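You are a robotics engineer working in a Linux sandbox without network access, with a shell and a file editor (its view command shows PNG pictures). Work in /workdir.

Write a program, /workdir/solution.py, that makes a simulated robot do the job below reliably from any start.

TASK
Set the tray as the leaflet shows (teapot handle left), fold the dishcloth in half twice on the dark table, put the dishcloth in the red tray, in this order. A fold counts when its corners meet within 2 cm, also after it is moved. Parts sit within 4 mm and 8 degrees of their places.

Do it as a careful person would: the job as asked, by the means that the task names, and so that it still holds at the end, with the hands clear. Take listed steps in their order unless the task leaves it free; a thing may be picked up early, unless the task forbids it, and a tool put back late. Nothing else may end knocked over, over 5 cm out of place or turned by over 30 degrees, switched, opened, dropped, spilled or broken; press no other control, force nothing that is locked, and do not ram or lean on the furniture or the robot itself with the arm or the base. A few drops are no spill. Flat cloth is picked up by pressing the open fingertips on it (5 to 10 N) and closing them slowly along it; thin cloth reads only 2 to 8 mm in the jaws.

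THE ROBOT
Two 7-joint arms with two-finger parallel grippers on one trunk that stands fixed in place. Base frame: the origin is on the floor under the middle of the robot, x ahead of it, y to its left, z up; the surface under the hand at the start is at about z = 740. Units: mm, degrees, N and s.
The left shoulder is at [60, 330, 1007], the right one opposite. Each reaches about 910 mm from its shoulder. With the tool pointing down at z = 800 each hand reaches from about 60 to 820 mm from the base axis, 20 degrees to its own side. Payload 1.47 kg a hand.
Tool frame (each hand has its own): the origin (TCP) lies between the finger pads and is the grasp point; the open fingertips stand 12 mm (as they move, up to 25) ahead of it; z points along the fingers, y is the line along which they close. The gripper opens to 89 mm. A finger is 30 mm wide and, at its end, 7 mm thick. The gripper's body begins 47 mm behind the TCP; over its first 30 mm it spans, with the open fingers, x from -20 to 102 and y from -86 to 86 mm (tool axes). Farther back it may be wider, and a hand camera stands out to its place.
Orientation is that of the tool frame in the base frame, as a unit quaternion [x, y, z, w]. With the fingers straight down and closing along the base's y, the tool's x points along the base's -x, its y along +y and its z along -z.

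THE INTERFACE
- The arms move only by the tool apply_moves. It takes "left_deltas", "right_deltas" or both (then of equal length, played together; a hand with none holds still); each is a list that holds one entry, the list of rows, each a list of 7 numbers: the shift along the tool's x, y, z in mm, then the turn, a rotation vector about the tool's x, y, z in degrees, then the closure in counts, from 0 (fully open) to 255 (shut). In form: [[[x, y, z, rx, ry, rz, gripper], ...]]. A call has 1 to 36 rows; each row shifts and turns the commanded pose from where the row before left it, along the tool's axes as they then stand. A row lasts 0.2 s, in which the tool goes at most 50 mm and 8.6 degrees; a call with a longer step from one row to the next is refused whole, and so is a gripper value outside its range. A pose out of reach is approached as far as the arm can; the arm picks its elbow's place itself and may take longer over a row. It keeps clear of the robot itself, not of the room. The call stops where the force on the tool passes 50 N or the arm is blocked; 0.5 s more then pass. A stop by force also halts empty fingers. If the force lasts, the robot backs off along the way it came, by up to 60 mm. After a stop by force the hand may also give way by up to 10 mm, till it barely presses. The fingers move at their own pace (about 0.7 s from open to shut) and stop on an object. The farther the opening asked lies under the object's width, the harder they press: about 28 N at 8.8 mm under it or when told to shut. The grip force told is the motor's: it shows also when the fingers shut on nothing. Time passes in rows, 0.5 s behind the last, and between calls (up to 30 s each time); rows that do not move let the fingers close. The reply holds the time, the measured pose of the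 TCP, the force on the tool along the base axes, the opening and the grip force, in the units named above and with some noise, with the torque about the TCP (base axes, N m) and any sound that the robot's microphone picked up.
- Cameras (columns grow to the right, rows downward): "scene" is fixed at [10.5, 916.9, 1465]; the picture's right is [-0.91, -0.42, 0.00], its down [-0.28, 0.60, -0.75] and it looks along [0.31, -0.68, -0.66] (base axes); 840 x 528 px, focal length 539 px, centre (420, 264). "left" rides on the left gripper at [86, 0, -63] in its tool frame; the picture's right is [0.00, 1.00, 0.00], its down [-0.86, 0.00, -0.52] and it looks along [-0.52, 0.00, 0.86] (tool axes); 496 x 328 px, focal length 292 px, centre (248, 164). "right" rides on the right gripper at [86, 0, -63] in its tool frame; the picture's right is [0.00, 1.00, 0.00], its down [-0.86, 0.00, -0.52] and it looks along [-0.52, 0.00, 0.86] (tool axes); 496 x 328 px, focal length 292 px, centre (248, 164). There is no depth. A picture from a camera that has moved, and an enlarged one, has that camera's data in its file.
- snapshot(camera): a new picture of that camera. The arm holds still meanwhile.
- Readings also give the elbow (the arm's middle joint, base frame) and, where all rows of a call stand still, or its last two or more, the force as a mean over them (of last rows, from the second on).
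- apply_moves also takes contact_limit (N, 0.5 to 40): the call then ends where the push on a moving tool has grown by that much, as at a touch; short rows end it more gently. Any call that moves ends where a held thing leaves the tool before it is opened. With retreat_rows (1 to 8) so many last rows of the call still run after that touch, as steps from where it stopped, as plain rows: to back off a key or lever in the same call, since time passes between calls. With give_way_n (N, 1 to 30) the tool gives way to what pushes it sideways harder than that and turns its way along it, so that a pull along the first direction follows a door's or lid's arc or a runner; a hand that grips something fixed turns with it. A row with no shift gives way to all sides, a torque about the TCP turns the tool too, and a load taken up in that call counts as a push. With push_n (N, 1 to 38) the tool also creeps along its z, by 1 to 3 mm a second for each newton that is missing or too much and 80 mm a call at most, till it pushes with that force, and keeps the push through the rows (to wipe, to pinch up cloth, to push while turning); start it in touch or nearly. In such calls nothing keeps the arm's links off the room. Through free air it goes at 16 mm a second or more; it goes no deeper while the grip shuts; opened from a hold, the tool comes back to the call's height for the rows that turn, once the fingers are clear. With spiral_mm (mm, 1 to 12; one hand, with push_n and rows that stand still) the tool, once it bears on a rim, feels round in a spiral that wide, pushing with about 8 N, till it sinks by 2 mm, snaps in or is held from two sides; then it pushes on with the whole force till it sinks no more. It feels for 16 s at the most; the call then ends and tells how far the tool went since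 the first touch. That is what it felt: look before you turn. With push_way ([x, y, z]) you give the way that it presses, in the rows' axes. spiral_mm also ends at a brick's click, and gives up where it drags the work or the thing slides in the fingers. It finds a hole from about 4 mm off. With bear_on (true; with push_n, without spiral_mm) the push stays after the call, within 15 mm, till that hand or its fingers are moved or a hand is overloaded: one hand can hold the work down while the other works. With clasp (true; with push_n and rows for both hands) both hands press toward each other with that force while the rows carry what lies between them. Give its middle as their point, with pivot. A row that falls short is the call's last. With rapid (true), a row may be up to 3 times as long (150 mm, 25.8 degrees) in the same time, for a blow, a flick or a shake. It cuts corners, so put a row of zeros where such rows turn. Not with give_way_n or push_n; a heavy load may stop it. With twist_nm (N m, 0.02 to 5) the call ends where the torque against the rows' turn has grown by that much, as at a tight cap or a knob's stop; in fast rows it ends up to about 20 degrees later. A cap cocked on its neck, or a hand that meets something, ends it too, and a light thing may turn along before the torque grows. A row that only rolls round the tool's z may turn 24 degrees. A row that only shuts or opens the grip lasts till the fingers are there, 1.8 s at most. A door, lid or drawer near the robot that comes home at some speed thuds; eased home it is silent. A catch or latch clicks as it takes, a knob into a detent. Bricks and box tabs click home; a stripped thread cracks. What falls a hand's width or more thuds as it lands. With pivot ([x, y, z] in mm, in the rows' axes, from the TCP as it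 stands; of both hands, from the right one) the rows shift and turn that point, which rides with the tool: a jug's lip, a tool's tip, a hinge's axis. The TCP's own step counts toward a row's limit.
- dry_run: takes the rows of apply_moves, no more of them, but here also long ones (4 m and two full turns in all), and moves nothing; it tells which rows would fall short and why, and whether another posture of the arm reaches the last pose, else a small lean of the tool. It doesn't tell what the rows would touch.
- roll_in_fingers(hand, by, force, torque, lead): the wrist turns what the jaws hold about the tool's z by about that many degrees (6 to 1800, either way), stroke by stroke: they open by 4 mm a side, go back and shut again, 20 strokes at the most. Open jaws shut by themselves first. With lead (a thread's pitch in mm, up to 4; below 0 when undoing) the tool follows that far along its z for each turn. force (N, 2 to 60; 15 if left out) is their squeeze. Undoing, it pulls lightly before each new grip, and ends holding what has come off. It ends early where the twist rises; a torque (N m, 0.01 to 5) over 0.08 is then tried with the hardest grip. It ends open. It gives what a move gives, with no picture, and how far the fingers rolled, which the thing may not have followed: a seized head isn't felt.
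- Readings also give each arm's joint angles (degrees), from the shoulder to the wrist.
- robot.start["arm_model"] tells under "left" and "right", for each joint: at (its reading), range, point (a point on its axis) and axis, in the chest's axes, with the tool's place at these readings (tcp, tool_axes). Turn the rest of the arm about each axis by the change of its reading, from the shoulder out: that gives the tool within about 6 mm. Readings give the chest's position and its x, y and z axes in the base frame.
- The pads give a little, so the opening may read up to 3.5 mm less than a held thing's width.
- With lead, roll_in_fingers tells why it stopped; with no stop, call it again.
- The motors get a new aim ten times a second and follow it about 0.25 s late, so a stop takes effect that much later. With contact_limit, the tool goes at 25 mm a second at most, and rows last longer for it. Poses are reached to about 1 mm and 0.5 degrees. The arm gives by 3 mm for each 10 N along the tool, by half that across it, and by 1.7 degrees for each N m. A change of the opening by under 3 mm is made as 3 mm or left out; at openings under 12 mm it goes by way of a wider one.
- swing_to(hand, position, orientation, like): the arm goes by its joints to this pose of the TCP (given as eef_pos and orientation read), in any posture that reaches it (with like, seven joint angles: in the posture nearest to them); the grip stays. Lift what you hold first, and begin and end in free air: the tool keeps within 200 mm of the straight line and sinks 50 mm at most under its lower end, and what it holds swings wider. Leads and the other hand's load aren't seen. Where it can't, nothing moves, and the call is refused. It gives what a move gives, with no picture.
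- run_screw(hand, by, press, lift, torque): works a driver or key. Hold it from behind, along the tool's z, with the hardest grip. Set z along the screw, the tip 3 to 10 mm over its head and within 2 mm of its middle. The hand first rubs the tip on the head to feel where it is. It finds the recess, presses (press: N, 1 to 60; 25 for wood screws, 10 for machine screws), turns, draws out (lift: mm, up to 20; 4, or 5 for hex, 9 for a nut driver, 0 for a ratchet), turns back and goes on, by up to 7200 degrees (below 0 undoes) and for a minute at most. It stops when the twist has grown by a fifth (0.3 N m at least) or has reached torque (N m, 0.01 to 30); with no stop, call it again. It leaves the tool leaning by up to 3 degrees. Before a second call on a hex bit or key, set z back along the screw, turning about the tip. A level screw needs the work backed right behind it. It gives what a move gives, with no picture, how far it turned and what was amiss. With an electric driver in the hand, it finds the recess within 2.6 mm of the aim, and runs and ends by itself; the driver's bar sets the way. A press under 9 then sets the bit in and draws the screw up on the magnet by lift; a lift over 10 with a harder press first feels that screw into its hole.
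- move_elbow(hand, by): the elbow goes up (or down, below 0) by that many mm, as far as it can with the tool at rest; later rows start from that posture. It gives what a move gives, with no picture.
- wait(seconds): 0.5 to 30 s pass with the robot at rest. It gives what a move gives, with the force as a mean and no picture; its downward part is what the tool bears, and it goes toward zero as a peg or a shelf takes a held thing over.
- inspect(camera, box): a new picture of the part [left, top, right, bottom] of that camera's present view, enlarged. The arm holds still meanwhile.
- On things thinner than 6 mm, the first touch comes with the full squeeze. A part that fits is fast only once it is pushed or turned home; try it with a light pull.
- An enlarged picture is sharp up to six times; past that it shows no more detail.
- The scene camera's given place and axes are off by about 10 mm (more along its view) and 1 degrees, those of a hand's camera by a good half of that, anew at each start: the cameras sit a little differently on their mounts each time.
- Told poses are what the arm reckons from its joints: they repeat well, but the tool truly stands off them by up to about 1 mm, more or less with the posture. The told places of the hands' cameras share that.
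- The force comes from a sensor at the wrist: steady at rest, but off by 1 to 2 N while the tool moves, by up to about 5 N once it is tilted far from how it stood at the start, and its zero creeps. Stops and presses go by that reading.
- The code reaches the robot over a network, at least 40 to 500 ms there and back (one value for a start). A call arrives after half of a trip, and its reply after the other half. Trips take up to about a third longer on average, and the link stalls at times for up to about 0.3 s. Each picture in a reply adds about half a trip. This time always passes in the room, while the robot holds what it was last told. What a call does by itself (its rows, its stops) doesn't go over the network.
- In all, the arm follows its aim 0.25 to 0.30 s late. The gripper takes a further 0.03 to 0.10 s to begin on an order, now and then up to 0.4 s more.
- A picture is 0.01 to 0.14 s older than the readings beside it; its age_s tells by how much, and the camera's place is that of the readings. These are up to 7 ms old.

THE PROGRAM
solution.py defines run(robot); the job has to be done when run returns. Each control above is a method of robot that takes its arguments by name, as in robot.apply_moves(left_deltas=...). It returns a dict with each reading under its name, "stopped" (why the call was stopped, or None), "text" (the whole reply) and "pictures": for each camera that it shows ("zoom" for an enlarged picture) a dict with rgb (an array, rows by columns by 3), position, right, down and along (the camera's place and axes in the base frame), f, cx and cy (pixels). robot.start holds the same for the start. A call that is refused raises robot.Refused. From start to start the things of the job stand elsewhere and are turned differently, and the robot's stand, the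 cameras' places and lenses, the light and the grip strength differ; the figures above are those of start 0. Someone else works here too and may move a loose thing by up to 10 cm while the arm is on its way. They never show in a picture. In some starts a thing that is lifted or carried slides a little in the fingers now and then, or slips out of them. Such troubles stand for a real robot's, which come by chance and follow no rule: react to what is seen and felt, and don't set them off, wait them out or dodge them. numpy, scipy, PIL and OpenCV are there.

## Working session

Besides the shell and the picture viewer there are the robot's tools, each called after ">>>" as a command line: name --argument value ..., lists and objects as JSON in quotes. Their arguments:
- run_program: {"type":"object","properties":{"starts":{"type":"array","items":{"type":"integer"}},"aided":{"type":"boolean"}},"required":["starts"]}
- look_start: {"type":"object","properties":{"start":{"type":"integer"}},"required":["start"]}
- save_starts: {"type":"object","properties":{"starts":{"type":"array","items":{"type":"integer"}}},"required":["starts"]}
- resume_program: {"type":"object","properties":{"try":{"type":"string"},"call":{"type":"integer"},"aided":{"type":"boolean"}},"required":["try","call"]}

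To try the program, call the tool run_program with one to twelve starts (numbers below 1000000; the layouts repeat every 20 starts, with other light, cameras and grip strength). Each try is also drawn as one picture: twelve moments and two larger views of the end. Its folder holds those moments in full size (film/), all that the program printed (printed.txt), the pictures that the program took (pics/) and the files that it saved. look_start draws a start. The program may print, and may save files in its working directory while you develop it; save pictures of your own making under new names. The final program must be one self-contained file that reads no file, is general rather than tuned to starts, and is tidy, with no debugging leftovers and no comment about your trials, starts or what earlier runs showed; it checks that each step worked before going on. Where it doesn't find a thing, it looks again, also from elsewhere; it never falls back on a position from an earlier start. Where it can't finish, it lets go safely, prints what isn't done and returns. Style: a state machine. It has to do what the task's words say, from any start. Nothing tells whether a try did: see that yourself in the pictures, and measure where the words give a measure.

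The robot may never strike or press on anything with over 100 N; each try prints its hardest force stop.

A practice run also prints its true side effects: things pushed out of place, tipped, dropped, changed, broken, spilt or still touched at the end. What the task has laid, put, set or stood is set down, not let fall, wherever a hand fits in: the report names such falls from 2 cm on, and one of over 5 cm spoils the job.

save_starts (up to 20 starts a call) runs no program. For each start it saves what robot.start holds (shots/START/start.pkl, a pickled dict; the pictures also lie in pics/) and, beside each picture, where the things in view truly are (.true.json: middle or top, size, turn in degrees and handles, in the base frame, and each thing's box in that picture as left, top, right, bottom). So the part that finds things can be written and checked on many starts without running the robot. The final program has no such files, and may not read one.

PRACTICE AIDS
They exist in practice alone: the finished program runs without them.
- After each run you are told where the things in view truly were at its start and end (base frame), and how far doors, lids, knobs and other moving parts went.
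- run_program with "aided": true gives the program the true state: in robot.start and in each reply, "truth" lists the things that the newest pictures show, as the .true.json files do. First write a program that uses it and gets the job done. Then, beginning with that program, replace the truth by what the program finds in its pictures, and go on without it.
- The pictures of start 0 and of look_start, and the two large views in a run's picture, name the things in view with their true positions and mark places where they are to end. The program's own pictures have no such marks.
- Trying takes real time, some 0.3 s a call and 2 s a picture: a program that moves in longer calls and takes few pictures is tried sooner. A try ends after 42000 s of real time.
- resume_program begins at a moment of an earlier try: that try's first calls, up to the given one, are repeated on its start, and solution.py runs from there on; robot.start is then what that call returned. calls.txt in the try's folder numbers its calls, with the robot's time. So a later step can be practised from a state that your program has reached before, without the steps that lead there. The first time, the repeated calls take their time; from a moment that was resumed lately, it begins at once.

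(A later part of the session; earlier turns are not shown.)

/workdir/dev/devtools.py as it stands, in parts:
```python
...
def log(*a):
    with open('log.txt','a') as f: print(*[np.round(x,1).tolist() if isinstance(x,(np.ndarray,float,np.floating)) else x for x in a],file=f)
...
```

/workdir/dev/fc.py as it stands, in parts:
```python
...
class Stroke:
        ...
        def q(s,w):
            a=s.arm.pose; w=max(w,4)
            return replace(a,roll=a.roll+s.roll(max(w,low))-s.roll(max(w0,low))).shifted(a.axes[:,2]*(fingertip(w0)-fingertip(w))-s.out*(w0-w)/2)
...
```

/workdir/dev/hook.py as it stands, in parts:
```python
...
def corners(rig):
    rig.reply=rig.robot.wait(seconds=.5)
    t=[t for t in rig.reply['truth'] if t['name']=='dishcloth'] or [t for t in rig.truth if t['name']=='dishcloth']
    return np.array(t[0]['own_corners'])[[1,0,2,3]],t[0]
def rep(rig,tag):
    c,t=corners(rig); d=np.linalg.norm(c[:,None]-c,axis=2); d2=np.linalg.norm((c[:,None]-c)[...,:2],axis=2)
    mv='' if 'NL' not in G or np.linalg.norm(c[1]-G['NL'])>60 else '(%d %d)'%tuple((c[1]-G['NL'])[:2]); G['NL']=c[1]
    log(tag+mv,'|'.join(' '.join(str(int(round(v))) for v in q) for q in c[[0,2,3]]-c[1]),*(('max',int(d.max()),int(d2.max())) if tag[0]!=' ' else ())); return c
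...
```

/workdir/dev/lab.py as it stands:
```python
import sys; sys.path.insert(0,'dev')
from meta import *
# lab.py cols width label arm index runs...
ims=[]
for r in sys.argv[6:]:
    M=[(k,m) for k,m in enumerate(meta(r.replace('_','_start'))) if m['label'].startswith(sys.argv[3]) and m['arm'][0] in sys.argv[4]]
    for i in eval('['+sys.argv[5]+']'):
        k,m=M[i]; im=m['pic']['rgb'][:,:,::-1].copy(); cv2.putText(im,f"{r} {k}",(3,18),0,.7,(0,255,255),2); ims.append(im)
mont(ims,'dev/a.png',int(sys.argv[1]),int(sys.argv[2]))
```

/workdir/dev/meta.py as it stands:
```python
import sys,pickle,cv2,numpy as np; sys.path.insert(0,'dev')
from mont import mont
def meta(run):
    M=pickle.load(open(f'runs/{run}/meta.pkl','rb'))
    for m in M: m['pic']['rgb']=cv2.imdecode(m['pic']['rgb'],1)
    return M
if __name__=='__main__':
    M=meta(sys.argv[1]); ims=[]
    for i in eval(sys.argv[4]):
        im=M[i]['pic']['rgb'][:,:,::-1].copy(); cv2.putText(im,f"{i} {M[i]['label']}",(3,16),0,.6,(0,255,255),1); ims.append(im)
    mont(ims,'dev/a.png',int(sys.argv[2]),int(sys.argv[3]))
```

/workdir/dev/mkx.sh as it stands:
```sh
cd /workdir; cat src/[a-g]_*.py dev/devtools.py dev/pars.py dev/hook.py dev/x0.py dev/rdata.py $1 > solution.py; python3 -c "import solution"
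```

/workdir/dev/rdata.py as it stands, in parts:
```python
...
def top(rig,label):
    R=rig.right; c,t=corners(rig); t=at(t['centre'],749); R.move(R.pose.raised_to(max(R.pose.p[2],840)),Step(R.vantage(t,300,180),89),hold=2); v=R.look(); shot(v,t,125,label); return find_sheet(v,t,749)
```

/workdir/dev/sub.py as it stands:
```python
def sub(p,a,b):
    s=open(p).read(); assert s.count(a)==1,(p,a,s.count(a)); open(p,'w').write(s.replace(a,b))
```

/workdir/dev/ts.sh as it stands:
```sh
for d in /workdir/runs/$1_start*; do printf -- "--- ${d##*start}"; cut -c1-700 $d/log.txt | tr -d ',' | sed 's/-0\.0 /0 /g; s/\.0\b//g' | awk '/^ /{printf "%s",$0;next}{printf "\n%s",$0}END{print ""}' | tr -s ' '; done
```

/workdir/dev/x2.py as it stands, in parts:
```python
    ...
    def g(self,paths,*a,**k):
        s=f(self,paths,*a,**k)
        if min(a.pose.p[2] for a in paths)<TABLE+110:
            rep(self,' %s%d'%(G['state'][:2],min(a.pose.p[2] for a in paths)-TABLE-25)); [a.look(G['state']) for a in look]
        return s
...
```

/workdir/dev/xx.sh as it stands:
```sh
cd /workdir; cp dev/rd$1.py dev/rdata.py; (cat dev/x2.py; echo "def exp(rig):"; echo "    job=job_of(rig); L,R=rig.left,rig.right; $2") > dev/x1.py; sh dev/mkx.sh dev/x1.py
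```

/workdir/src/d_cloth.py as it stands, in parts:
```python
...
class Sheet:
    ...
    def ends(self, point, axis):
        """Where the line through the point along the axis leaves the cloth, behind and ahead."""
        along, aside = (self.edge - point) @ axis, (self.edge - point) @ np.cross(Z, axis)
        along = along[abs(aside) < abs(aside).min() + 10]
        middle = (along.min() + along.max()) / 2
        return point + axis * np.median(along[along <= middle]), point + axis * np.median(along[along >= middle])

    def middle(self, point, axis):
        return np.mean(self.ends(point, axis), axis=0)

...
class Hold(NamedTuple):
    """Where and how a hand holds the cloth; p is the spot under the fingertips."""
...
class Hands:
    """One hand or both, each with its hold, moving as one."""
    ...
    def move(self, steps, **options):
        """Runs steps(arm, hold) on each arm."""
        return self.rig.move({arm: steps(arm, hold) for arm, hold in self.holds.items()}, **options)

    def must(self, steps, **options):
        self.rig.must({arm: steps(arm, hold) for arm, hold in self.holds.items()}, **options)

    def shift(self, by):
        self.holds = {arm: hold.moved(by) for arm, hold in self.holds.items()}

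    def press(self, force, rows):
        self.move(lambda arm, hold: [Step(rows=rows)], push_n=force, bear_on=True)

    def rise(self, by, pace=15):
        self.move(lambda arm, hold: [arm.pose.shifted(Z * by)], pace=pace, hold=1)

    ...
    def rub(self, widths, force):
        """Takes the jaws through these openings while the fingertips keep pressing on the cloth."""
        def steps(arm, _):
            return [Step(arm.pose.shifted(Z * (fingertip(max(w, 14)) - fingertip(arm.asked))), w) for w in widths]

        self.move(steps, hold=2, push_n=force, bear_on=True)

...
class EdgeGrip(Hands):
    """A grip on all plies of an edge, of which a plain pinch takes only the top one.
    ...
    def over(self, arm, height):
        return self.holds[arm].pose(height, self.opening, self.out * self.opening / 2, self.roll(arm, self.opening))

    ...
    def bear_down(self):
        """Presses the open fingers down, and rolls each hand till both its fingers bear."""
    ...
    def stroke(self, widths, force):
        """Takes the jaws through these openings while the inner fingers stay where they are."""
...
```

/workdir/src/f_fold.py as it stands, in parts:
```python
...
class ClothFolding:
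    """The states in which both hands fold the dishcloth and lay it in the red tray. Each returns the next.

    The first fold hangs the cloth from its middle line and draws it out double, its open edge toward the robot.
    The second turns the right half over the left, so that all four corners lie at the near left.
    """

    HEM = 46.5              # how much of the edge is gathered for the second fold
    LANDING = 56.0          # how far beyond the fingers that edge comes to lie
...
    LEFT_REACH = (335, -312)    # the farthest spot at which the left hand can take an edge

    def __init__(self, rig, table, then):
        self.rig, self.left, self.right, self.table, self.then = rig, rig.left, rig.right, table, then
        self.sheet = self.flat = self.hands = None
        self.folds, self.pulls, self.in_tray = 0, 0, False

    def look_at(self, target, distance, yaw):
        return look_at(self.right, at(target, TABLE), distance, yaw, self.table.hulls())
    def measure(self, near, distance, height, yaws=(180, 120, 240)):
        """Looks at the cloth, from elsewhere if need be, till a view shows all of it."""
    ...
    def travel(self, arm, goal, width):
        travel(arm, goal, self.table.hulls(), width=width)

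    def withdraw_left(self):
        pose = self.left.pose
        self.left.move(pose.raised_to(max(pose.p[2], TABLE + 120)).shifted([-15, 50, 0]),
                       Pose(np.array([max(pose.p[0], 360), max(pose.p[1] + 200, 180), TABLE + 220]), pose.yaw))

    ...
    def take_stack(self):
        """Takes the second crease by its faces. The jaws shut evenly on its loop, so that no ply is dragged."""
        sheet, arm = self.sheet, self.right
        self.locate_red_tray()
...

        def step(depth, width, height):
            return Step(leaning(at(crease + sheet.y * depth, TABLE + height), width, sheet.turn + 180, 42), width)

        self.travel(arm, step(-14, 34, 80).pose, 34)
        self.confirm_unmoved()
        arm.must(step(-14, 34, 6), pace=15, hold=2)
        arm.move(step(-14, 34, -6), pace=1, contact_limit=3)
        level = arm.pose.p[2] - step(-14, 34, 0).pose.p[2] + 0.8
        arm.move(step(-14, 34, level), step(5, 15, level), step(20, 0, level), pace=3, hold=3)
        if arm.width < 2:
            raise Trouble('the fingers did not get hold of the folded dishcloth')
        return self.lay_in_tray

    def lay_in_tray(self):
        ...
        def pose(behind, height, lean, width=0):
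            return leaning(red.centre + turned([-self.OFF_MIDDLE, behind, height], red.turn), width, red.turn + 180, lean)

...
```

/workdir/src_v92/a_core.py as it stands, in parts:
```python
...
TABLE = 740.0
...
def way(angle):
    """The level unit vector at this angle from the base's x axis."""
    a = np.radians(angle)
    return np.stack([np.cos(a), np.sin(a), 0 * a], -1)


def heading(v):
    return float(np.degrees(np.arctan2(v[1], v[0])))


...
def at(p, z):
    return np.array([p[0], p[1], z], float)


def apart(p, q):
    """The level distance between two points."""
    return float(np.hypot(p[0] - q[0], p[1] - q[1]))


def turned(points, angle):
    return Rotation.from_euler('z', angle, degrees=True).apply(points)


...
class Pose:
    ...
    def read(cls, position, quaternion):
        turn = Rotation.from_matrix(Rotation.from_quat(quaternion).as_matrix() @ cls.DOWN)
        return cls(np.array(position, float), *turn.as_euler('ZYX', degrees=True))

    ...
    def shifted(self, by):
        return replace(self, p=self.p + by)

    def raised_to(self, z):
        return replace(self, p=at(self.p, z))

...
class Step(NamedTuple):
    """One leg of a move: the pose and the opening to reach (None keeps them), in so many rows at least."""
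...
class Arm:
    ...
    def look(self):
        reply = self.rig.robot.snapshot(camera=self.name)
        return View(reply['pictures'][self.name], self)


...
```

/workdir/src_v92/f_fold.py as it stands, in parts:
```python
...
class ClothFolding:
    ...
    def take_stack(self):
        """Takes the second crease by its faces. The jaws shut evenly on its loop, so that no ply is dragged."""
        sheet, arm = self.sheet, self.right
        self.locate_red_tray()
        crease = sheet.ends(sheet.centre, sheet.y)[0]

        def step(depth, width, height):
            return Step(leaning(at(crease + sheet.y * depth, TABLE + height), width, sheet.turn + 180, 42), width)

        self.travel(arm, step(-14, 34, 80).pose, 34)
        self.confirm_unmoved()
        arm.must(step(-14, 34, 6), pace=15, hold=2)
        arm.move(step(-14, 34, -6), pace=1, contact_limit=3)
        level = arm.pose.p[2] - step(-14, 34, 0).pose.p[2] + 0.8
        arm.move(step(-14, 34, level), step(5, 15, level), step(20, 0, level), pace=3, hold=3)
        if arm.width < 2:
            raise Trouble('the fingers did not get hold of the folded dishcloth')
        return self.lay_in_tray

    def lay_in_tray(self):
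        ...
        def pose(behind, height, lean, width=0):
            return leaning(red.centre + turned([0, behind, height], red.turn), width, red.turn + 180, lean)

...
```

```bash
cd /workdir; sh dev/ts.sh 110; cat dev/sub.py; python3 - <<'E'
exec(open('dev/sub.py').read())
p='src/f_fold.py'
sub(p,"crease = sheet.ends(sheet.centre, sheet.y)[0]","crease = sheet.ends(sheet.centre - sheet.x * self.OFF_MIDDLE, sheet.y)[0]")
sub(p,"turned([0, behind, height], red.turn)","turned([-self.OFF_MIDDLE, behind, height], red.turn)")
sub(p,"    LEFT_REACH =","    OFF_MIDDLE = 22.0       # the stack is taken this much nearer to its loose end, which would sag\n    LEFT_REACH =")
E
sh dev/xx.sh 167 "job.measure(job.sheet.centre,330,9); trace(rig,[R]); go(job.take_stack,'knead'); top(rig,'t')"
```

```text
--- 168
HELD 12 1 6|8 -15 5|11 -3 -1 max 17 17 w 3.9 [402.4 -70.8 765.4] 177.6 190 11 4 7|7 -16 4|11 -3 -1 110 10 4 6|5 -16 3|10 -3 -1 60(3 -28) 11 4 3|2 -21 7|11 -5 -1 20(-1 -36) 10 9 6|3 -3 37|12 -3 0 -45(2 -50) 10 0 9|2 -25 9|11 -5 -1 -60(2 -9) 10 0 7|1 -25 7|11 -6 -2
def sub(p,a,b):
    s=open(p).read(); assert s.count(a)==1,(p,a,s.count(a)); open(p,'w').write(s.replace(a,b))
```

>>> resume_program --try "101_start167" --call 261 --aided true

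```text
start 167: the program ran to its end; ended at 536 s after 29 calls; force stops 0; side effects: none; picture: runs/111_start167/film.png
truly, at the start (base frame, mm): clay teapot middle [389.0, 343.0, 772.0], turned -6.0 degrees; tea strainer middle [338.0, 209.0, 758.0], turned 98.0 degrees; teapot lid middle [331.0, 126.0, 756.0], turned 94.0 degrees; green tea caddy middle [435.0, 198.0, 775.0], turned 83.0 degrees; caddy lid middle [452.0, 122.0, 750.0], turned 83.0 degrees; tasting cup middle [645.0, 488.0, 765.0], turned 62.0 degrees; tasting cup middle [624.0, 588.0, 765.0], turned 146.0 degrees; tasting cup middle [429.0, 483.0, 765.0], turned -67.0 degrees; tasting cup middle [451.0, 575.0, 765.0], turned -150.0 degrees; dishcloth middle [532.0, -87.0, 741.0], its own corners [[365.0, 66.0, 741.0], [349.0, -206.0, 741.0], [691.0, -233.0, 741.0], [707.0, 41.0, 742.0]], 100% lying open; dark table top [630.0, 50.0, 740.0], turned -90.0 degrees; towel basket top [500.0, -350.0, 745.0], turned -90.0 degrees; bamboo tea tray middle [585.0, 275.0, 748.0], turned -90.0 degrees; red tray middle [500.0, -350.0, 755.0], turned -90.0 degrees
truly, at the end (base frame, mm): clay teapot middle [630.0, 322.0, 780.0], turned -177.0 degrees; teapot lid middle [619.0, 294.0, 823.0], turned -165.0 degrees; green tea caddy middle [625.0, 186.0, 783.0], turned 63.0 degrees; caddy lid middle [625.0, 186.0, 814.0], turned 84.0 degrees; tasting cup middle [533.0, 244.0, 773.0], turned -98.0 degrees; tasting cup middle [534.0, 371.0, 773.0], turned -114.0 degrees; tasting cup middle [532.0, 179.0, 773.0], turned -99.0 degrees; tasting cup middle [533.0, 308.0, 773.0], turned -50.0 degrees; dishcloth middle [491.0, -346.0, 751.0], its own corners [[397.0, -293.0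, 747.0], [404.0, -284.0, 755.0], [401.0, -309.0, 753.0], [405.0, -298.0, 746.0]], 28% lying open; dark table top [630.0, 50.0, 740.0], turned -90.0 degrees; towel basket top [500.0, -350.0, 745.0], turned -90.0 degrees; red tray middle [500.0, -350.0, 755.0], turned -90.0 degrees; bamboo tea tray middle [585.0, 275.0, 748.0], turned -90.0 degrees
```

```bash
cd /workdir; sh dev/ts.sh 111
```

```text
--- 167 ta15 11 10 8|6 -7 10|9 -2 -1 ta8(0 0) 11 10 8|6 -7 10|9 -2 -1 ta0(1 7) 9 9 7|2 -11 7|8 -4 -2 la45 7 9 7|5 -14 8|8 -5 -1 la13(0 -6) 7 9 8|4 -16 5|8 -5 -1 la83(0 1) 7 9 8|4 -16 6|8 -5 -1
```

```bash
cd /workdir; cat >> dev/x2.py <<'E'
def dress(job,arm,by,F=8,dx=55,op=56,ang=-37,z=5,inset=9):
    rig=job.rig; c,_=corners(rig); p=at((c[1,0]+dx,c[:,1].max()-inset),TABLE); g=EdgeGrip(rig,{arm:Hold(p,180+ang)},-way(90+ang),op,4+z/2); g.drop[arm]=-1.5; g.FORCE=F; g.OUTER_SHARE=.4
    job.travel(arm,g.over(arm,60),op); g.bear_down(); rep(rig,' on'); log(' drop',g.drop[arm]); arm.look()
    g.stroke(np.linspace(op,op-by,int(by/4)+1)[1:],F); rep(rig,' st'); arm.look(); g.rise(50,10); rep(rig,'DRESS')
def rel4(job):
    R=job.right; R.asked=0; p=R.pose; R.move(Step(p.shifted([0,10,2.7]),25,3),p.shifted([0,-3,28]),p.shifted([0,-13,68]),pace=6); rep(job.rig,'REL')
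E
sh dev/xx.sh 168 "rel4(job); top(rig,'0'); dress(job,R,24); top(rig,'a'); dress(job,R,16); top(rig,'b')"
```

```text
(no output)
```

>>> resume_program --try "101_start168" --call 267 --aided true

```text
start 168: the program ran to its end; ended at 514 s after 41 calls; force stops 0; side effects: none; picture: runs/112_start168/film.png
truly, at the start (base frame, mm): clay teapot middle [324.0, 327.0, 772.0], turned -3.0 degrees; tea strainer middle [302.0, 192.0, 758.0], turned 75.0 degrees; teapot lid middle [299.0, 106.0, 756.0], turned 96.0 degrees; green tea caddy middle [401.0, 210.0, 775.0], turned 91.0 degrees; caddy lid middle [417.0, 93.0, 750.0], turned -84.0 degrees; tasting cup middle [323.0, 465.0, 765.0], turned 72.0 degrees; tasting cup middle [492.0, 542.0, 765.0], turned -27.0 degrees; tasting cup middle [629.0, 555.0, 765.0], turned 134.0 degrees; tasting cup middle [429.0, 456.0, 765.0], turned -8.0 degrees; dishcloth middle [425.0, -88.0, 741.0], its own corners [[251.0, 57.0, 741.0], [248.0, -217.0, 741.0], [591.0, -227.0, 741.0], [594.0, 47.0, 742.0]], 100% lying open; dark table top [580.0, 50.0, 740.0], turned -90.0 degrees; towel basket top [450.0, -350.0, 745.0], turned -90.0 degrees; bamboo tea tray middle [535.0, 275.0, 748.0], turned -90.0 degrees; tea tray leaflet middle [762.0, 263.0, 873.0], turned -84.0 degrees
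truly, at the end (base frame, mm): clay teapot middle [581.0, 321.0, 780.0], turned 179.0 degrees; tea strainer middle [569.0, 296.0, 796.0], turned 105.0 degrees; teapot lid middle [569.0, 296.0, 823.0], turned 135.0 degrees; green tea caddy middle [575.0, 188.0, 783.0], turned 71.0 degrees; caddy lid middle [575.0, 188.0, 814.0], turned -114.0 degrees; tasting cup middle [482.0, 244.0, 773.0], turned -77.0 degrees; tasting cup middle [482.0, 308.0, 773.0], turned 73.0 degrees; tasting cup middle [483.0, 372.0, 773.0], turned 145.0 degrees; tasting cup middle [483.0, 180.0, 773.0], turned -48.0 degrees; dishcloth middle [454.0, -347.0, 749.0], its own corners [[381.0, -262.0, 746.0], [385.0, -264.0, 752.0], [380.0, -288.0, 758.0], [393.0, -270.0, 746.0]], 27% lying open; dark table top [580.0, 50.0, 740.0], turned -90.0 degrees; towel basket top [450.0, -350.0, 745.0], turned -90.0 degrees; red tray middle [450.0, -350.0, 755.0], turned -90.0 degrees; bamboo tea tray middle [535.0, 275.0, 748.0], turned -90.0 degrees; tea tray leaflet middle [762.0, 263.0, 873.0], turned -84.0 degrees
```

```bash
cd /workdir; sh dev/ts.sh 112; python3 dev/lab.py 2 360 dress r 0,1 112_168; python3 -c "
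import cv2,numpy as np
a=cv2.imread('dev/a.png'); b=cv2.imread('runs/112_start168/z.png'); cv2.imwrite('dev/a.png',np.hstack([cv2.resize(a,(720,240)),b]))"
```

```text
--- 168
REL 8 -2 9|-1 -29 8|12 -5 -1 max 30 29 on(0 0) 8 -1 6|0 -28 4|13 -5 -1 drop -1.5 st(16 15) 7 -7 12|1 -24 3|6 -8 -6
DRESS(-8 -2) 6 -2 6|1 -26 14|11 -8 0 max 29 26 on(1 0) 6 -1 6|0 -25 9|11 -7 0 drop -4.4 st(10 10) 9 -2 5|0 -24 2|12 -8 -3
DRESS(-6 -2) 4 -2 6|-1 -26 12|12 -8 0 max 28 26
```

View /workdir/dev/a.png

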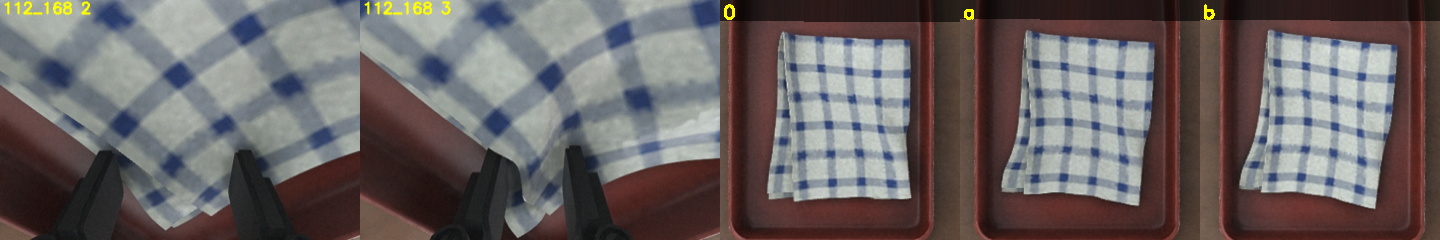

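```bash
cd /workdir; for f in dev/e{1..12}.py dev/f{1..16}.py dev/g{1..3}.py dev/h{0..3}.py; do echo -n "$(basename $f .py)[$(date -r $f +%d.%H:%M)]: "; grep -o "^def [a-z_0-9]*" $f | cut -c5- | tr '\n' ' '; echo; done; for r in 013 015 017 019 021 023 025 027 029; do echo $r $(date -r $(ls -d runs/${r}_* | head -1) +%d.%H:%M); done | tr '\n' ' '
```

```text
e1[02.06:14]: run 
e2[02.06:21]: run 
e3[02.06:48]: run 
e4[02.06:35]: run 
e5[02.21:01]: run 
e6[02.21:09]: run 
e7[02.21:20]: run 
e8[02.22:11]: run 
e9[02.22:29]: run 
e10[02.22:20]: run 
e11[02.22:44]: run 
e12[02.22:57]: run 
f1[02.23:29]: tpart run job 
f2[03.00:26]: cloth_job 
f3[03.08:30]: run 
f4[03.00:18]: run 
f5[03.01:10]: tz pincha cloth_job 
f6[03.01:31]: tz pincha spread cloth_job 
f7[03.01:52]: tz pincha spread cloth_job 
f8[03.02:44]: cloth_job 
f9[03.02:59]: stroke cloth_job 
f10[03.03:22]: cloth_job 
f11[03.03:31]: cloth_job 
f12[03.03:47]: cloth_job 
f13[03.05:28]: cloth_job 
f14[03.05:47]: cloth_job 
f15[03.06:01]: cloth_job 
f16[03.06:13]: cloth_job 
g1[03.07:55]: fold1c cloth_job 
g2[02.06:24]: meas back solve 
g3[02.06:24]: side draw ring 
h0[03.08:21]: fold1c fold2 scene spy 
h1[03.08:21]: cloth_job 
h2[03.08:43]: cloth_job 
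h3[03.09:00]: planz fold2 cloth_job 
013 03.07:24 015 03.07:24 017 03.07:24 019 03.07:24 021 03.07:24 023 03.07:24 025 03.07:24 027 03.07:24 029 03.07:24 
```

```bash
cd /workdir; for f in f6 f7 f8; do echo "## $f"; awk '/def cloth_job/,0' dev/$f.py | cut -c1-220 | head -16; done; for r in 018 019 020; do sh dev/ts.sh $r | cut -c1-160 | head -9; done
```

```text
## f6
def cloth_job(rig,tray,hulls,par,yoff=0):
    robot=rig.robot; L,R=rig.left,rig.right; o=[1,0,2,3]
    def corners():
        rig.reply=robot.wait(seconds=.5)
        t=[t for t in rig.reply['truth'] if t['name']=='dishcloth'] or [t for t in rig.truth if t['name']=='dishcloth']
        return np.array(t[0]['own_corners'])[o],t[0]
    def state(tag):
        c,t=corners(); log(tag,'e1',(c[:2]-c[2:]).astype(int)[:,:2].tolist(),'e2',(c[[0,2]]-c[[1,3]]).astype(int)[:,:2].tolist(),'max',int(np.linalg.norm(c[:,None]-c,axis=2).max()),'h',int(t['top_z']-740)); return c
    W2,tail,F,F2,W3,out3,roll3=par; log('PAR',par)
    red=tray.centre+[-85,-625,0]
    L.go_to_rest()
    near=at([450,tray.centre[1]-350],740)
    s=find_sheet(look_at(R,near,500,120,hulls),near); near=s.centre
    views=[look_at(R,near+d,dist,yaw,hulls) for yaw,dist,d in ((270,440,0*X),(180,480,X*20),(90,440,X*60))]
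    sheets=[find_sheet(v,near) for v in views]
    log('cal',[(len(s.squares),bool(s.whole),s.size.round().tolist()) for s in sheets],calibrate_on_cloth(R,views,sheets)*10,R.mount)
## f7
def cloth_job(rig,tray,hulls,par,yoff=0):
    robot=rig.robot; L,R=rig.left,rig.right; o=[1,0,2,3]
    def corners():
        rig.reply=robot.wait(seconds=.5)
        t=[t for t in rig.reply['truth'] if t['name']=='dishcloth'] or [t for t in rig.truth if t['name']=='dishcloth']
        return np.array(t[0]['own_corners'])[o],t[0]
    def state(tag):
        c,t=corners(); log(tag,'e1',(c[:2]-c[2:]).astype(int)[:,:2].tolist(),'e2',(c[[0,2]]-c[[1,3]]).astype(int)[:,:2].tolist(),'max',int(np.linalg.norm(c[:,None]-c,axis=2).max()),'h',int(t['top_z']-740)); return c
    W2,tail,F,F2,pin,W3,out3=par; log('PAR',par)
    red=tray.centre+[-85,-625,0]
    L.go_to_rest()
    near=at([450,tray.centre[1]-350],740)
    s=find_sheet(look_at(R,near,500,120,hulls),near); near=s.centre
    views=[look_at(R,near+d,dist,yaw,hulls) for yaw,dist,d in ((270,440,0*X),(180,480,X*20),(90,440,X*60))]
    sheets=[find_sheet(v,near) for v in views]
    log('cal',[(len(s.squares),bool(s.whole),s.size.round().tolist()) for s in sheets],calibrate_on_cloth(R,views,sheets)*10,R.mount)
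## f8
def cloth_job(rig,tray,hulls,par,yoff=0):
    L,R=rig.left,rig.right
    WL,last,liftL,WR,tipR,leanR,leanL=par; log('PAR',par)
    s,xf,yc,red=fold1(rig,tray,hulls)
    a,b=s.ends(s.centre,s.x); P={L:s.middle(a+s.x*25,s.y),R:s.middle(b-s.x*23,s.y)}
    yaw=heading(P[R]-P[L]); gap=apart(P[L],P[R]); H={R:Hold(P[R],yaw+180),L:Hold(P[L],yaw,-12)}
    travel(R,H[R].pose(110,WR,X*30),hulls,width=WR); travel(L,H[L].pose(110,WL,Y*150),hulls,width=WL)
    gather(rig,{L:H[L]},WL,4,7,last=last,shut=last<15)
    if last>=15: L.move(L.pose.shifted(Z*4),hold=1); L.move(Step(width=0),hold=1)
    R.look('gathered'); state(rig,'gathered')
    L.move(H[L].pose(liftL),pace=10,hold=1); R.look('Llift'); state(rig,'Llift')
    R.move(H[R].pose(90,WR),H[R].pose(tipR,WR),pace=15,hold=1); R.look('around')
    R.move(*[Step(H[R].pose(tipR,w),w) for w in np.linspace(WR,14,9)[1:]],Step(width=0),hold=2)
    rig.move({h:[H[h].pose(max(liftL,tipR)+15)] for h in H},pace=10,hold=1); log(' w',L.width,R.width); R.look('both'); state(rig,'both')
    lay(rig,{R:Hold(np.array([xf+20+gap,yc-25,0]),180),L:Hold(np.array([xf+20,yc-25,0]),0,-12)},-Y,s.size[1]/2-22,12,{R:leanR,L:leanL}); log(' w',L.width,R.width); state(rig,'laid')
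    let_go(rig,[R,L],-Y); c=state(rig,'fold2')
--- 8
[[471 -212 741] [466 61 741] [473 -216 743] [470 55 743]]
drag F 2 [0.2 -0.6 1] z 742.65 [[7 26] [-5 14] [8 26] [-6 18]]
drag F 7 [-0.2 2.9 7.1] z 741.85 [[0 -20] [3 -13] [0 -20] [3 -15]]
drag F 15 [0.3 -4.4 16.5] z 741.5500000000001 [[8 24] [3 15] [9 24] [3 18]]
SHORT right [-4.5 -0.1 -8.4] [] F 7 w 46 z 742.1 N [6. 2.] F [6. 1.] F 7 w 37.7 z 742.1 N [13. 0.] F [13. -2.] F 7 w 29.9 z 742.4 N [17. -5.] F [17. -8.] F 7 w 
--- 10
START 10 62 28 6 76 30 0 pinch z [741.2 741.6] w [2.2 2.2] [2.2 2.2] laid w [2.2 2.2] [2.2 2.2]
fold1 e1 [[-6 1] [0 4]] e2 [[0 -274] [6 -271]] max 275 top 758 pinch z [743.5 743.1] [749.3 745.6] w [3.3 6.3] [3 6.3]
lifted e1 [[-10 1] [6 0]] e2 [[-29 -184] [-13 -185]] max 186 top 798 asym NF [-6 -7] laid w [3 6.3] [3 6.7]
fold2 e1 [[-11 3] [3 -2]] e2 [[-36 -1] [-22 -6]] max 36 top 776 pinch z [743.2] [745.1] w [6.3] [4.8]
lifted e1 [[-10 5] [14 -4]] e2 [[-35 2] [-11 -7]] max 35 top 804 w [4.8]
tray e1 [[-12 3] [13 -2]] e2 [[-31 -3] [-6 -8]] max 31 top 782
--- 11
START 11 70 34 6 66 30 0 pinch z [741 740.6] w [4.9 2.4] [2.4 2.4] laid w [2.4 2.4] [2.4 2.4]
--- 10
9 parts
== teapot 31.1 -40 150 0 gaps 29.7 21.5 err [-0.9 0.4 -0.3] [0.5 -0.1 0.1] None w 67.3 16.4 [-2.6 -1.2 6.6] w 67.3 [-0.2 0.2 -2.2] put [-0.1 -0.3 -0.7] [-0.7 -0
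== strainer 66.8 160 180 -10 gaps 18.4 19.6 err [-0.1 -0.5 0.6] [-0.7 -0.9 0.2] None w 58.8 17.2 [-0.3 0.2 0.2] w 58.8 [-0.2 0.3 0.2] put [0.5 0.3 0.1] [-0.4 0.
== teapot lid 96.7 140 180 0 gaps 34.8 25.7 err [-0.2 -0.3 0.5] [0 0.1 -0.7] None w 17.8 16.4 [0 0.1 0.2] w 17.8 [-0.2 0 -0.4] put [-0.4 -0.5 -0.2] [-0.3 -0.5 -
== caddy 125.4 240 130 0 gaps 16.8 14.9 err [-0.5 -0.1 -0.6] [-0.4 0 -0] None w 50.7 21.8 [-0.1 0.2 0.1] w 50.7 [-0.1 0.2 -0.5] put [-0.1 -0.5 0.5] [0.2 0 -0.4]
== caddy lid 155.4 160 170 0 gaps 23.7 18.3 err [-0.6 -0.9 0.4] [-0.2 0.1 0.3] None w 51.4 17 [0 0.2 0.2] w 51.4 [-0.2 0.1 0] put [-0.6 -0.4 0.3] [0.1 0.4 -0.8]
== cup 184.5 220 160 0 gaps 26.2 14.7 err [0.3 -0.4 0.6] [-0.1 0.3 0.1] None w 48.5 16.5 [-0.3 0 0.2] w 48.5 [0 0 -0.5] put [-0.6 -0.4 -0.3] [0.2 -0.9 -0.4] [-0
== cup 212.3 210 70 0 gaps 16.2 14.7 err [-0.2 -0.5 0.6] [-0.4 -0.1 -0.5] None w 48.5 16.9 [-0.4 0 0.2] w 48.5 [-0.4 0 -0.4] put [0.3 -0.5 0.7] [0.3 0.5 0.5] [-
```

```bash
cd /workdir; grep -h "=par;" dev/f{9..16}.py dev/g1.py dev/h[1-3].py | cut -c1-70; for f in f10 f12; do echo "## $f"; tail -n +6 dev/$f.py | cut -c1-170 | head -9; done
```

```text
    W2,tail,tilt,F,sweeps=par; log('PAR',par)
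    W2,tail,tilt,F,pitch,inx,Fd=par; log('PAR',par)
    dR,dL,W2,tail,pitch,inset,F=par; log('PAR',par)
    W2,pitch,inset,F,oL,oR,rise=par; log('PAR',par)
    m,F,share,pitch=par; log('PAR',par); W2=m+5
    pre,mR,hz,roll=par; log('PAR',par); m=42
    two,d,m,lean=par; log('PAR',par); W2=m+5
    d,m,hs,over=par; log('PAR',par); W2=m+5
    d,m,hs,over,dL,W3=par; log('PAR',par); W2=m+5
## f10
    yaws={R:(s.turn+180,pitch),L:(s.turn,-12)}
    holds={h:Hold(E[h][0]+u*(tail+W2/2),*yaws[h]) for h in (L,R)}
    travel(R,holds[R].pose(110,W2),hulls,width=W2); travel(L,holds[L].pose(110,W2,Y*150),hulls,width=W2)
    A={h:Hold(E[h][0]+u*m,*yaws[h]) for h in holds}; B={h:Hold(E[h][1]-u*(m-2)+s.x*4,*yaws[h]) for h in holds}
    stroke(rig,holds,W2,14,F,u,tilt,up=85,shut=True,mid=22)
    rig.move({h:[A[h].pose(20)] for h in holds},pace=8,hold=1); zoom(rig,R,'lifted'); c=state(rig,'lifted'); log(' w',L.width,R.width,'tail z',c[[0,2],2]-740-tz(R))
    rig.move({h:[A[h].pose(25,0,u*15),A[h].pose(48,0,u*45),B[h].pose(48,0,-u*35),B[h].pose(25,0,-u*8),B[h].pose(13)] for h in holds},pace=12,hold=2)
    rig.move({h:[Step(B[h].pose(13,w,u*(w-4)/2),w) for w in (14,)] for h in holds},pace=12,hold=1); zoom(rig,R,'open14')
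    rig.move({h:[Step(B[h].pose(13,w,u*(w-4)/2),w) for w in (24,35,50)]+[B[h].pose(35,50,u*35),B[h].pose(70,50,u*35)] for h in holds},pace=12,hold=1); zoom(rig,R,'open',(
## f12
    x=np.mean([s.ends(P[L]+u*d,s.x)[0]@s.x for d in (-W2/2,W2/2)])+15+inset; P[L]=P[L]+s.x*(x-P[L]@s.x)
    yaw=heading(P[R]-P[L]); gap=apart(P[L],P[R]); H={L:Hold(P[L],yaw,pitch),R:Hold(P[R],yaw+180)}
    travel(R,H[R].pose(110,W2),hulls,width=W2); travel(L,H[L].pose(110,W2,Y*150),hulls,width=W2)
    rig.move({h:[H[h].pose(85,W2)] for h in H}); L.move(H[L].pose(12,W2),pace=20,hold=2); zoom(rig,L,'over'); L.move(H[L].pose(60,W2))
    gather2(rig,H,W2,F,cam=L,rise=rise)
    rig.move({h:[H[h].pose(30)] for h in H},pace=12,hold=1); zoom(rig,L,'lifted'); log(' w',L.width,R.width)
    lay(rig,{R:Hold(np.array([xf+20+gap,yc-30,0]),180),L:Hold(np.array([xf+20,yc-30,0]),0,pitch)},-Y,s.size[1]/2-W2/2+2,12); state(rig,'laid')
    let_go(rig,[R,L],-Y); state(rig,'fold2')
    travel(L,Pose(np.array([xf+30,yc+300,960]),30),hulls)
```

```bash
cd /workdir; cat >> dev/x2.py <<'E'
def mid2(job,inR=14,opR=46,lift=50,inL=28,opL=46,F=8):
    rig=job.rig; L,R=rig.left,rig.right; s=job.measure(job.sheet.centre,340,3); near,far=s.ends(s.centre,s.x)
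    hR=Hold(s.middle(far-s.x*inR,s.y),s.turn+180,0); hL=Hold(s.middle(near+s.x*inL,s.y),s.turn,0)
    job.travel(R,hR.pose(100,opR),opR); job.travel(L,hL.pose(110,opL).shifted(Y*150),opL); L.move(hL.pose(70,opL))
    H=Hands(rig,{R:hR}); H.must(lambda a,h:[h.pose(6,opR)],pace=10,hold=1); H.press(F,5); H.rub([*np.linspace(opR,14,int((opR-14)/6)+2)[1:],0],F); L.look('m'); R.look('m'); rep(rig,'R')
    R.move(hR.pose(lift,0,-s.x*lift**2/400),pace=8,hold=1); L.look('m'); R.look('m'); rep(rig,'up'); log(' w',R.width)
    H=Hands(rig,{L:hL}); H.must(lambda a,h:[h.pose(6,opL)],pace=10,hold=1); H.press(F,5); L.look('m'); H.rub([*np.linspace(opL,14,int((opL-14)/6)+2)[1:],0],F); R.look('m')
    job.hands=H=Hands(rig,{R:hR,L:hL}); H.must(lambda a,h:[h.pose(lift+10)],pace=10,hold=1); rep(rig,'both'); log(' w',L.width,R.width); L.look('m'); R.look('m')
    return s
def lay2(job,s,lean=0,h=10):
    rig=job.rig; H=job.hands; length=s.size[1]/2-27; y=s.y; run=y*(1.15*length+25); H.shift(-y*60); sg=lambda hold: float(np.sign(way(hold.yaw+90)@y))
    H.must(lambda a,h:[a.pose.raised_to(h.pose(length+15).p[2]),h.pose(length+15,0,run)],pace=20,hold=4); rep(rig,'hang')
    H.must(lambda a,hold:[hold.pose(length-15,0,run-y*40),hold.pose(h,0,0,lean*sg(hold))],pace=18,hold=1); rep(rig,'laid'); rig.left.look('m'); rig.right.look('m')
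    H.move(lambda a,h:[Step(width=25),Step(rows=2),a.pose.shifted([0,-25,12]),a.pose.shifted([0,-30,80])],pace=15); rep(rig,'REL'); job.withdraw_left(); top(rig,'s')
def addz(r):
    a=cv2.imread('dev/a.png'); b=cv2.imread(r+'/z.png')
E
cat > dev/az.py <<'E'
import cv2,numpy as np,sys
a=cv2.imread('dev/a.png'); b=np.hstack([cv2.imread('runs/'+r.replace('_','_start')+'/z.png') for r in sys.argv[1:]]); h=max(a.shape[0],240)
P=lambda i:np.pad(i,((0,h-i.shape[0]),(0,0),(0,0))); cv2.imwrite('dev/a.png',np.hstack([P(a),P(b)]))
E
sh dev/xx.sh 168 "s=mid2(job); lay2(job,s)"
```

```text
(no output)
```

>>> resume_program --try "101_start168" --call 213 --aided true

```text
start 168: the program ran to its end; ended at 419 s after 38 calls; force stops 0; side effects: none; picture: runs/113_start168/film.png
truly, at the start (base frame, mm): clay teapot middle [324.0, 327.0, 772.0], turned -3.0 degrees; tea strainer middle [302.0, 192.0, 758.0], turned 75.0 degrees; teapot lid middle [299.0, 106.0, 756.0], turned 96.0 degrees; green tea caddy middle [401.0, 210.0, 775.0], turned 91.0 degrees; caddy lid middle [417.0, 93.0, 750.0], turned -84.0 degrees; tasting cup middle [323.0, 465.0, 765.0], turned 72.0 degrees; tasting cup middle [492.0, 542.0, 765.0], turned -27.0 degrees; tasting cup middle [629.0, 555.0, 765.0], turned 134.0 degrees; tasting cup middle [429.0, 456.0, 765.0], turned -8.0 degrees; dishcloth middle [425.0, -88.0, 741.0], its own corners [[251.0, 57.0, 741.0], [248.0, -217.0, 741.0], [591.0, -227.0, 741.0], [594.0, 47.0, 742.0]], 100% lying open; dark table top [580.0, 50.0, 740.0], turned -90.0 degrees; towel basket top [450.0, -350.0, 745.0], turned -90.0 degrees; bamboo tea tray middle [535.0, 275.0, 748.0], turned -90.0 degrees; tea tray leaflet middle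 [762.0, 263.0, 873.0], turned -84.0 degrees
truly, at the end (base frame, mm): clay teapot middle [581.0, 321.0, 780.0], turned 179.0 degrees; tasting cup middle [483.0, 372.0, 773.0], turned 145.0 degrees; dishcloth middle [410.0, -84.0, 746.0], its own corners [[319.0, -11.0, 742.0], [330.0, -49.0, 741.0], [336.0, -19.0, 741.0], [326.0, -14.0, 742.0]], 28% lying open; towel basket top [450.0, -350.0, 745.0], turned -90.0 degrees; bamboo tea tray middle [535.0, 275.0, 748.0], turned -90.0 degrees; red tray middle [450.0, -350.0, 755.0], turned -90.0 degrees; tea tray leaflet middle [762.0, 263.0, 873.0], turned -84.0 degrees
```

```bash
cd /workdir; sh dev/ts.sh 113; python3 dev/lab.py 4 300 m lr 0,2,4,6,1,3,5,7 113_168; python3 dev/az.py 113_168
```

```text
--- 168
R 2 -270 -1|5 -275 -2|3 -3 -2 max 275 275
up(13 -3) 12 -266 -1|16 -270 -2|-1 -3 -2 max 270 270 w 2.3
both(-26 -40) 5 -165 -1|11 -188 -2|1 0 -2 max 188 188 w 3.6 2.3
hang(-2 12) 20 -30 17|12 -22 -2|9 -14 -2 max 39 36
laid(-3 -52) 11 -34 -1|14 -6 -1|5 -2 -1 max 35 35
REL(0 6) 11 -38 -1|17 -8 -1|7 -3 0 max 39 39
```

View /workdir/dev/a.png

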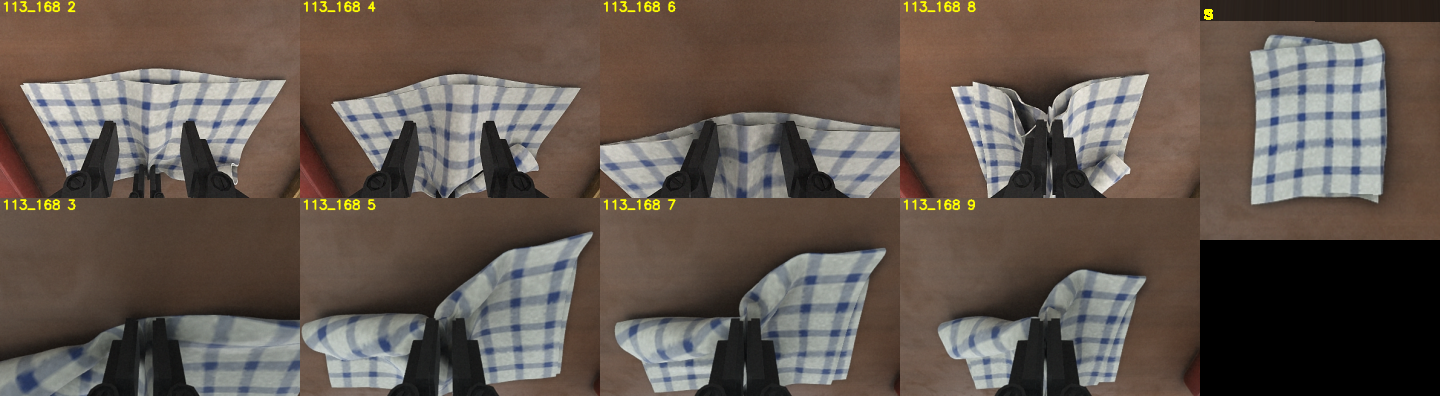

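```bash
cd /workdir; cat >> dev/x2.py <<'E'
def asym(rig,h):
    c,_=corners(rig); y=way(h.yaw+90); q=(c-h.p)@y; return '%d/%d %d/%d'%tuple(np.round([q[0]+q[1],274-q[1]+q[0],q[2]+q[3],274-q[3]+q[2]]))
def ws(a,b): return list(np.linspace(a,b,int(abs(a-b)/6)+2)[1:])
def cyc(job,opR=46,opL=46,F=8,inR=14,inL=26,pre=0,dy=0,back=True,pics=1,pitch=0):
    rig=job.rig; L,R=rig.left,rig.right; c,_=corners(rig); y=at(c[1]-c[0]+c[3]-c[2],0); y/=np.linalg.norm(y); x=np.cross(y,Z); near=at(c[:2].mean(0),TABLE); near=near+y*((c.mean(0)-near)@y); turn=heading(x)
    hR=Hold(near+x*(176-inR),turn+180); hL=Hold(near+x*inL+y*dy,turn,pitch)
    if apart(R.pose.p,hR.p)>60: job.travel(R,hR.pose(100,opR),opR); job.travel(L,hL.pose(110,opL).shifted(Y*150),opL); L.move(hL.pose(70,opL))
    job.hands=B=Hands(rig,{R:hR,L:hL}); op={R:opR,L:opL}; B.move(lambda a,h:[Step(h.pose(45,op[a]),op[a])],hold=2); o=[asym(rig,hL)]
    H=Hands(rig,{R:hR}); H.must(lambda a,h:[h.pose(6,opR)],pace=10,hold=1); H.press(F,5); H.rub(ws(opR,14)+[0],F)
    if pre: R.move(hR.pose(pre),pace=8)
    o.append(asym(rig,hL)); L.look('m')
    H=Hands(rig,{L:hL}); H.must(lambda a,h:[h.pose(6,opL)],pace=10,hold=1); H.press(F,5); H.rub(ws(opL,16),F); o.append(asym(rig,hL)); L.look('m'); H.rub([0],F)
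    B.must(lambda a,h:[h.pose(30)],pace=10,hold=1); o.append(asym(rig,hL)); L.look('m'); R.look('m'); w=L.width,R.width
    if back:
        B.move(lambda a,h:[h.pose(7)],pace=10,hold=1); B.press(F,5); B.rub(ws(14,max(opL,opR)+14),F); B.rise(45); o.append(asym(rig,hL))
    log(opR,opL,F,inR,inL,pre,dy,':',' > '.join(o),'w',*w)
E
sh dev/xx.sh 168 "cyc(job); cyc(job,46,36); cyc(job,72,66); cyc(job,46,46,inR=24); e1(rig,'e1')"
```

```text
(no output)
```

>>> resume_program --try "101_start168" --call 213 --aided true

```text
start 168: the program ran to its end; ended at 522 s after 98 calls; force stops 0; side effects: none; picture: runs/114_start168/film.png
truly, at the start (base frame, mm): clay teapot middle [324.0, 327.0, 772.0], turned -3.0 degrees; tea strainer middle [302.0, 192.0, 758.0], turned 75.0 degrees; teapot lid middle [299.0, 106.0, 756.0], turned 96.0 degrees; green tea caddy middle [401.0, 210.0, 775.0], turned 91.0 degrees; caddy lid middle [417.0, 93.0, 750.0], turned -84.0 degrees; tasting cup middle [323.0, 465.0, 765.0], turned 72.0 degrees; tasting cup middle [492.0, 542.0, 765.0], turned -27.0 degrees; tasting cup middle [629.0, 555.0, 765.0], turned 134.0 degrees; tasting cup middle [429.0, 456.0, 765.0], turned -8.0 degrees; dishcloth middle [425.0, -88.0, 741.0], its own corners [[251.0, 57.0, 741.0], [248.0, -217.0, 741.0], [591.0, -227.0, 741.0], [594.0, 47.0, 742.0]], 100% lying open; dark table top [580.0, 50.0, 740.0], turned -90.0 degrees; towel basket top [450.0, -350.0, 745.0], turned -90.0 degrees; bamboo tea tray middle [535.0, 275.0, 748.0], turned -90.0 degrees; tea tray leaflet middle [762.0, 263.0, 873.0], turned -84.0 degrees
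truly, at the end (base frame, mm): clay teapot middle [581.0, 321.0, 780.0], turned 179.0 degrees; teapot lid middle [569.0, 296.0, 823.0], turned 135.0 degrees; green tea caddy middle [575.0, 188.0, 783.0], turned 71.0 degrees; caddy lid middle [575.0, 188.0, 814.0], turned -114.0 degrees; tasting cup middle [482.0, 244.0, 773.0], turned -77.0 degrees; tasting cup middle [482.0, 308.0, 773.0], turned 73.0 degrees; tasting cup middle [483.0, 372.0, 773.0], turned 145.0 degrees; tasting cup middle [483.0, 180.0, 773.0], turned -48.0 degrees; dishcloth middle [423.0, -71.0, 743.0], its own corners [[314.0, 50.0, 742.0], [361.0, -207.0, 741.0], [382.0, -222.0, 741.0], [324.0, 45.0, 741.0]], 51% lying open; dark table top [580.0, 50.0, 740.0], turned -90.0 degrees; red tray middle [450.0, -350.0, 755.0], turned -90.0 degrees; bamboo tea tray middle [535.0, 275.0, 748.0], turned -90.0 degrees; tea tray leaflet middle [762.0, 263.0, 873.0], turned -84.0 degrees
```

```bash
cd /workdir; sh dev/ts.sh 114; python3 dev/lab.py 4 300 m lr '*range(16)' 114_168
```

```text
--- 168
46 46 8 14 26 0 0 : 3/0 -3/2 > 3/4 -5/2 > -2/41 -18/27 > 0/51 -13/36 > -4/11 -9/12 w 2.9 2.3
46 36 8 14 26 0 0 : 3/10 -3/11 > -4/3 -8/6 > -9/28 -19/24 > 4/44 -9/36 > 0/10 -9/10 w 3.6 3.1
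72 66 8 14 26 0 0 : 5/10 -5/10 > 11/6 1/10 > 9/59 -9/51 > 20/58 1/49 > 17/7 -4/2 w 12.7 3.6
46 46 8 24 26 0 0 : 11/7 -11/2 > 9/10 -13/5 > 1/43 -25/24 > 5/48 -22/18 > -11/13 -34/2 w 2.3 2.1
e1 [-21 15 0 -10 5 1]
```

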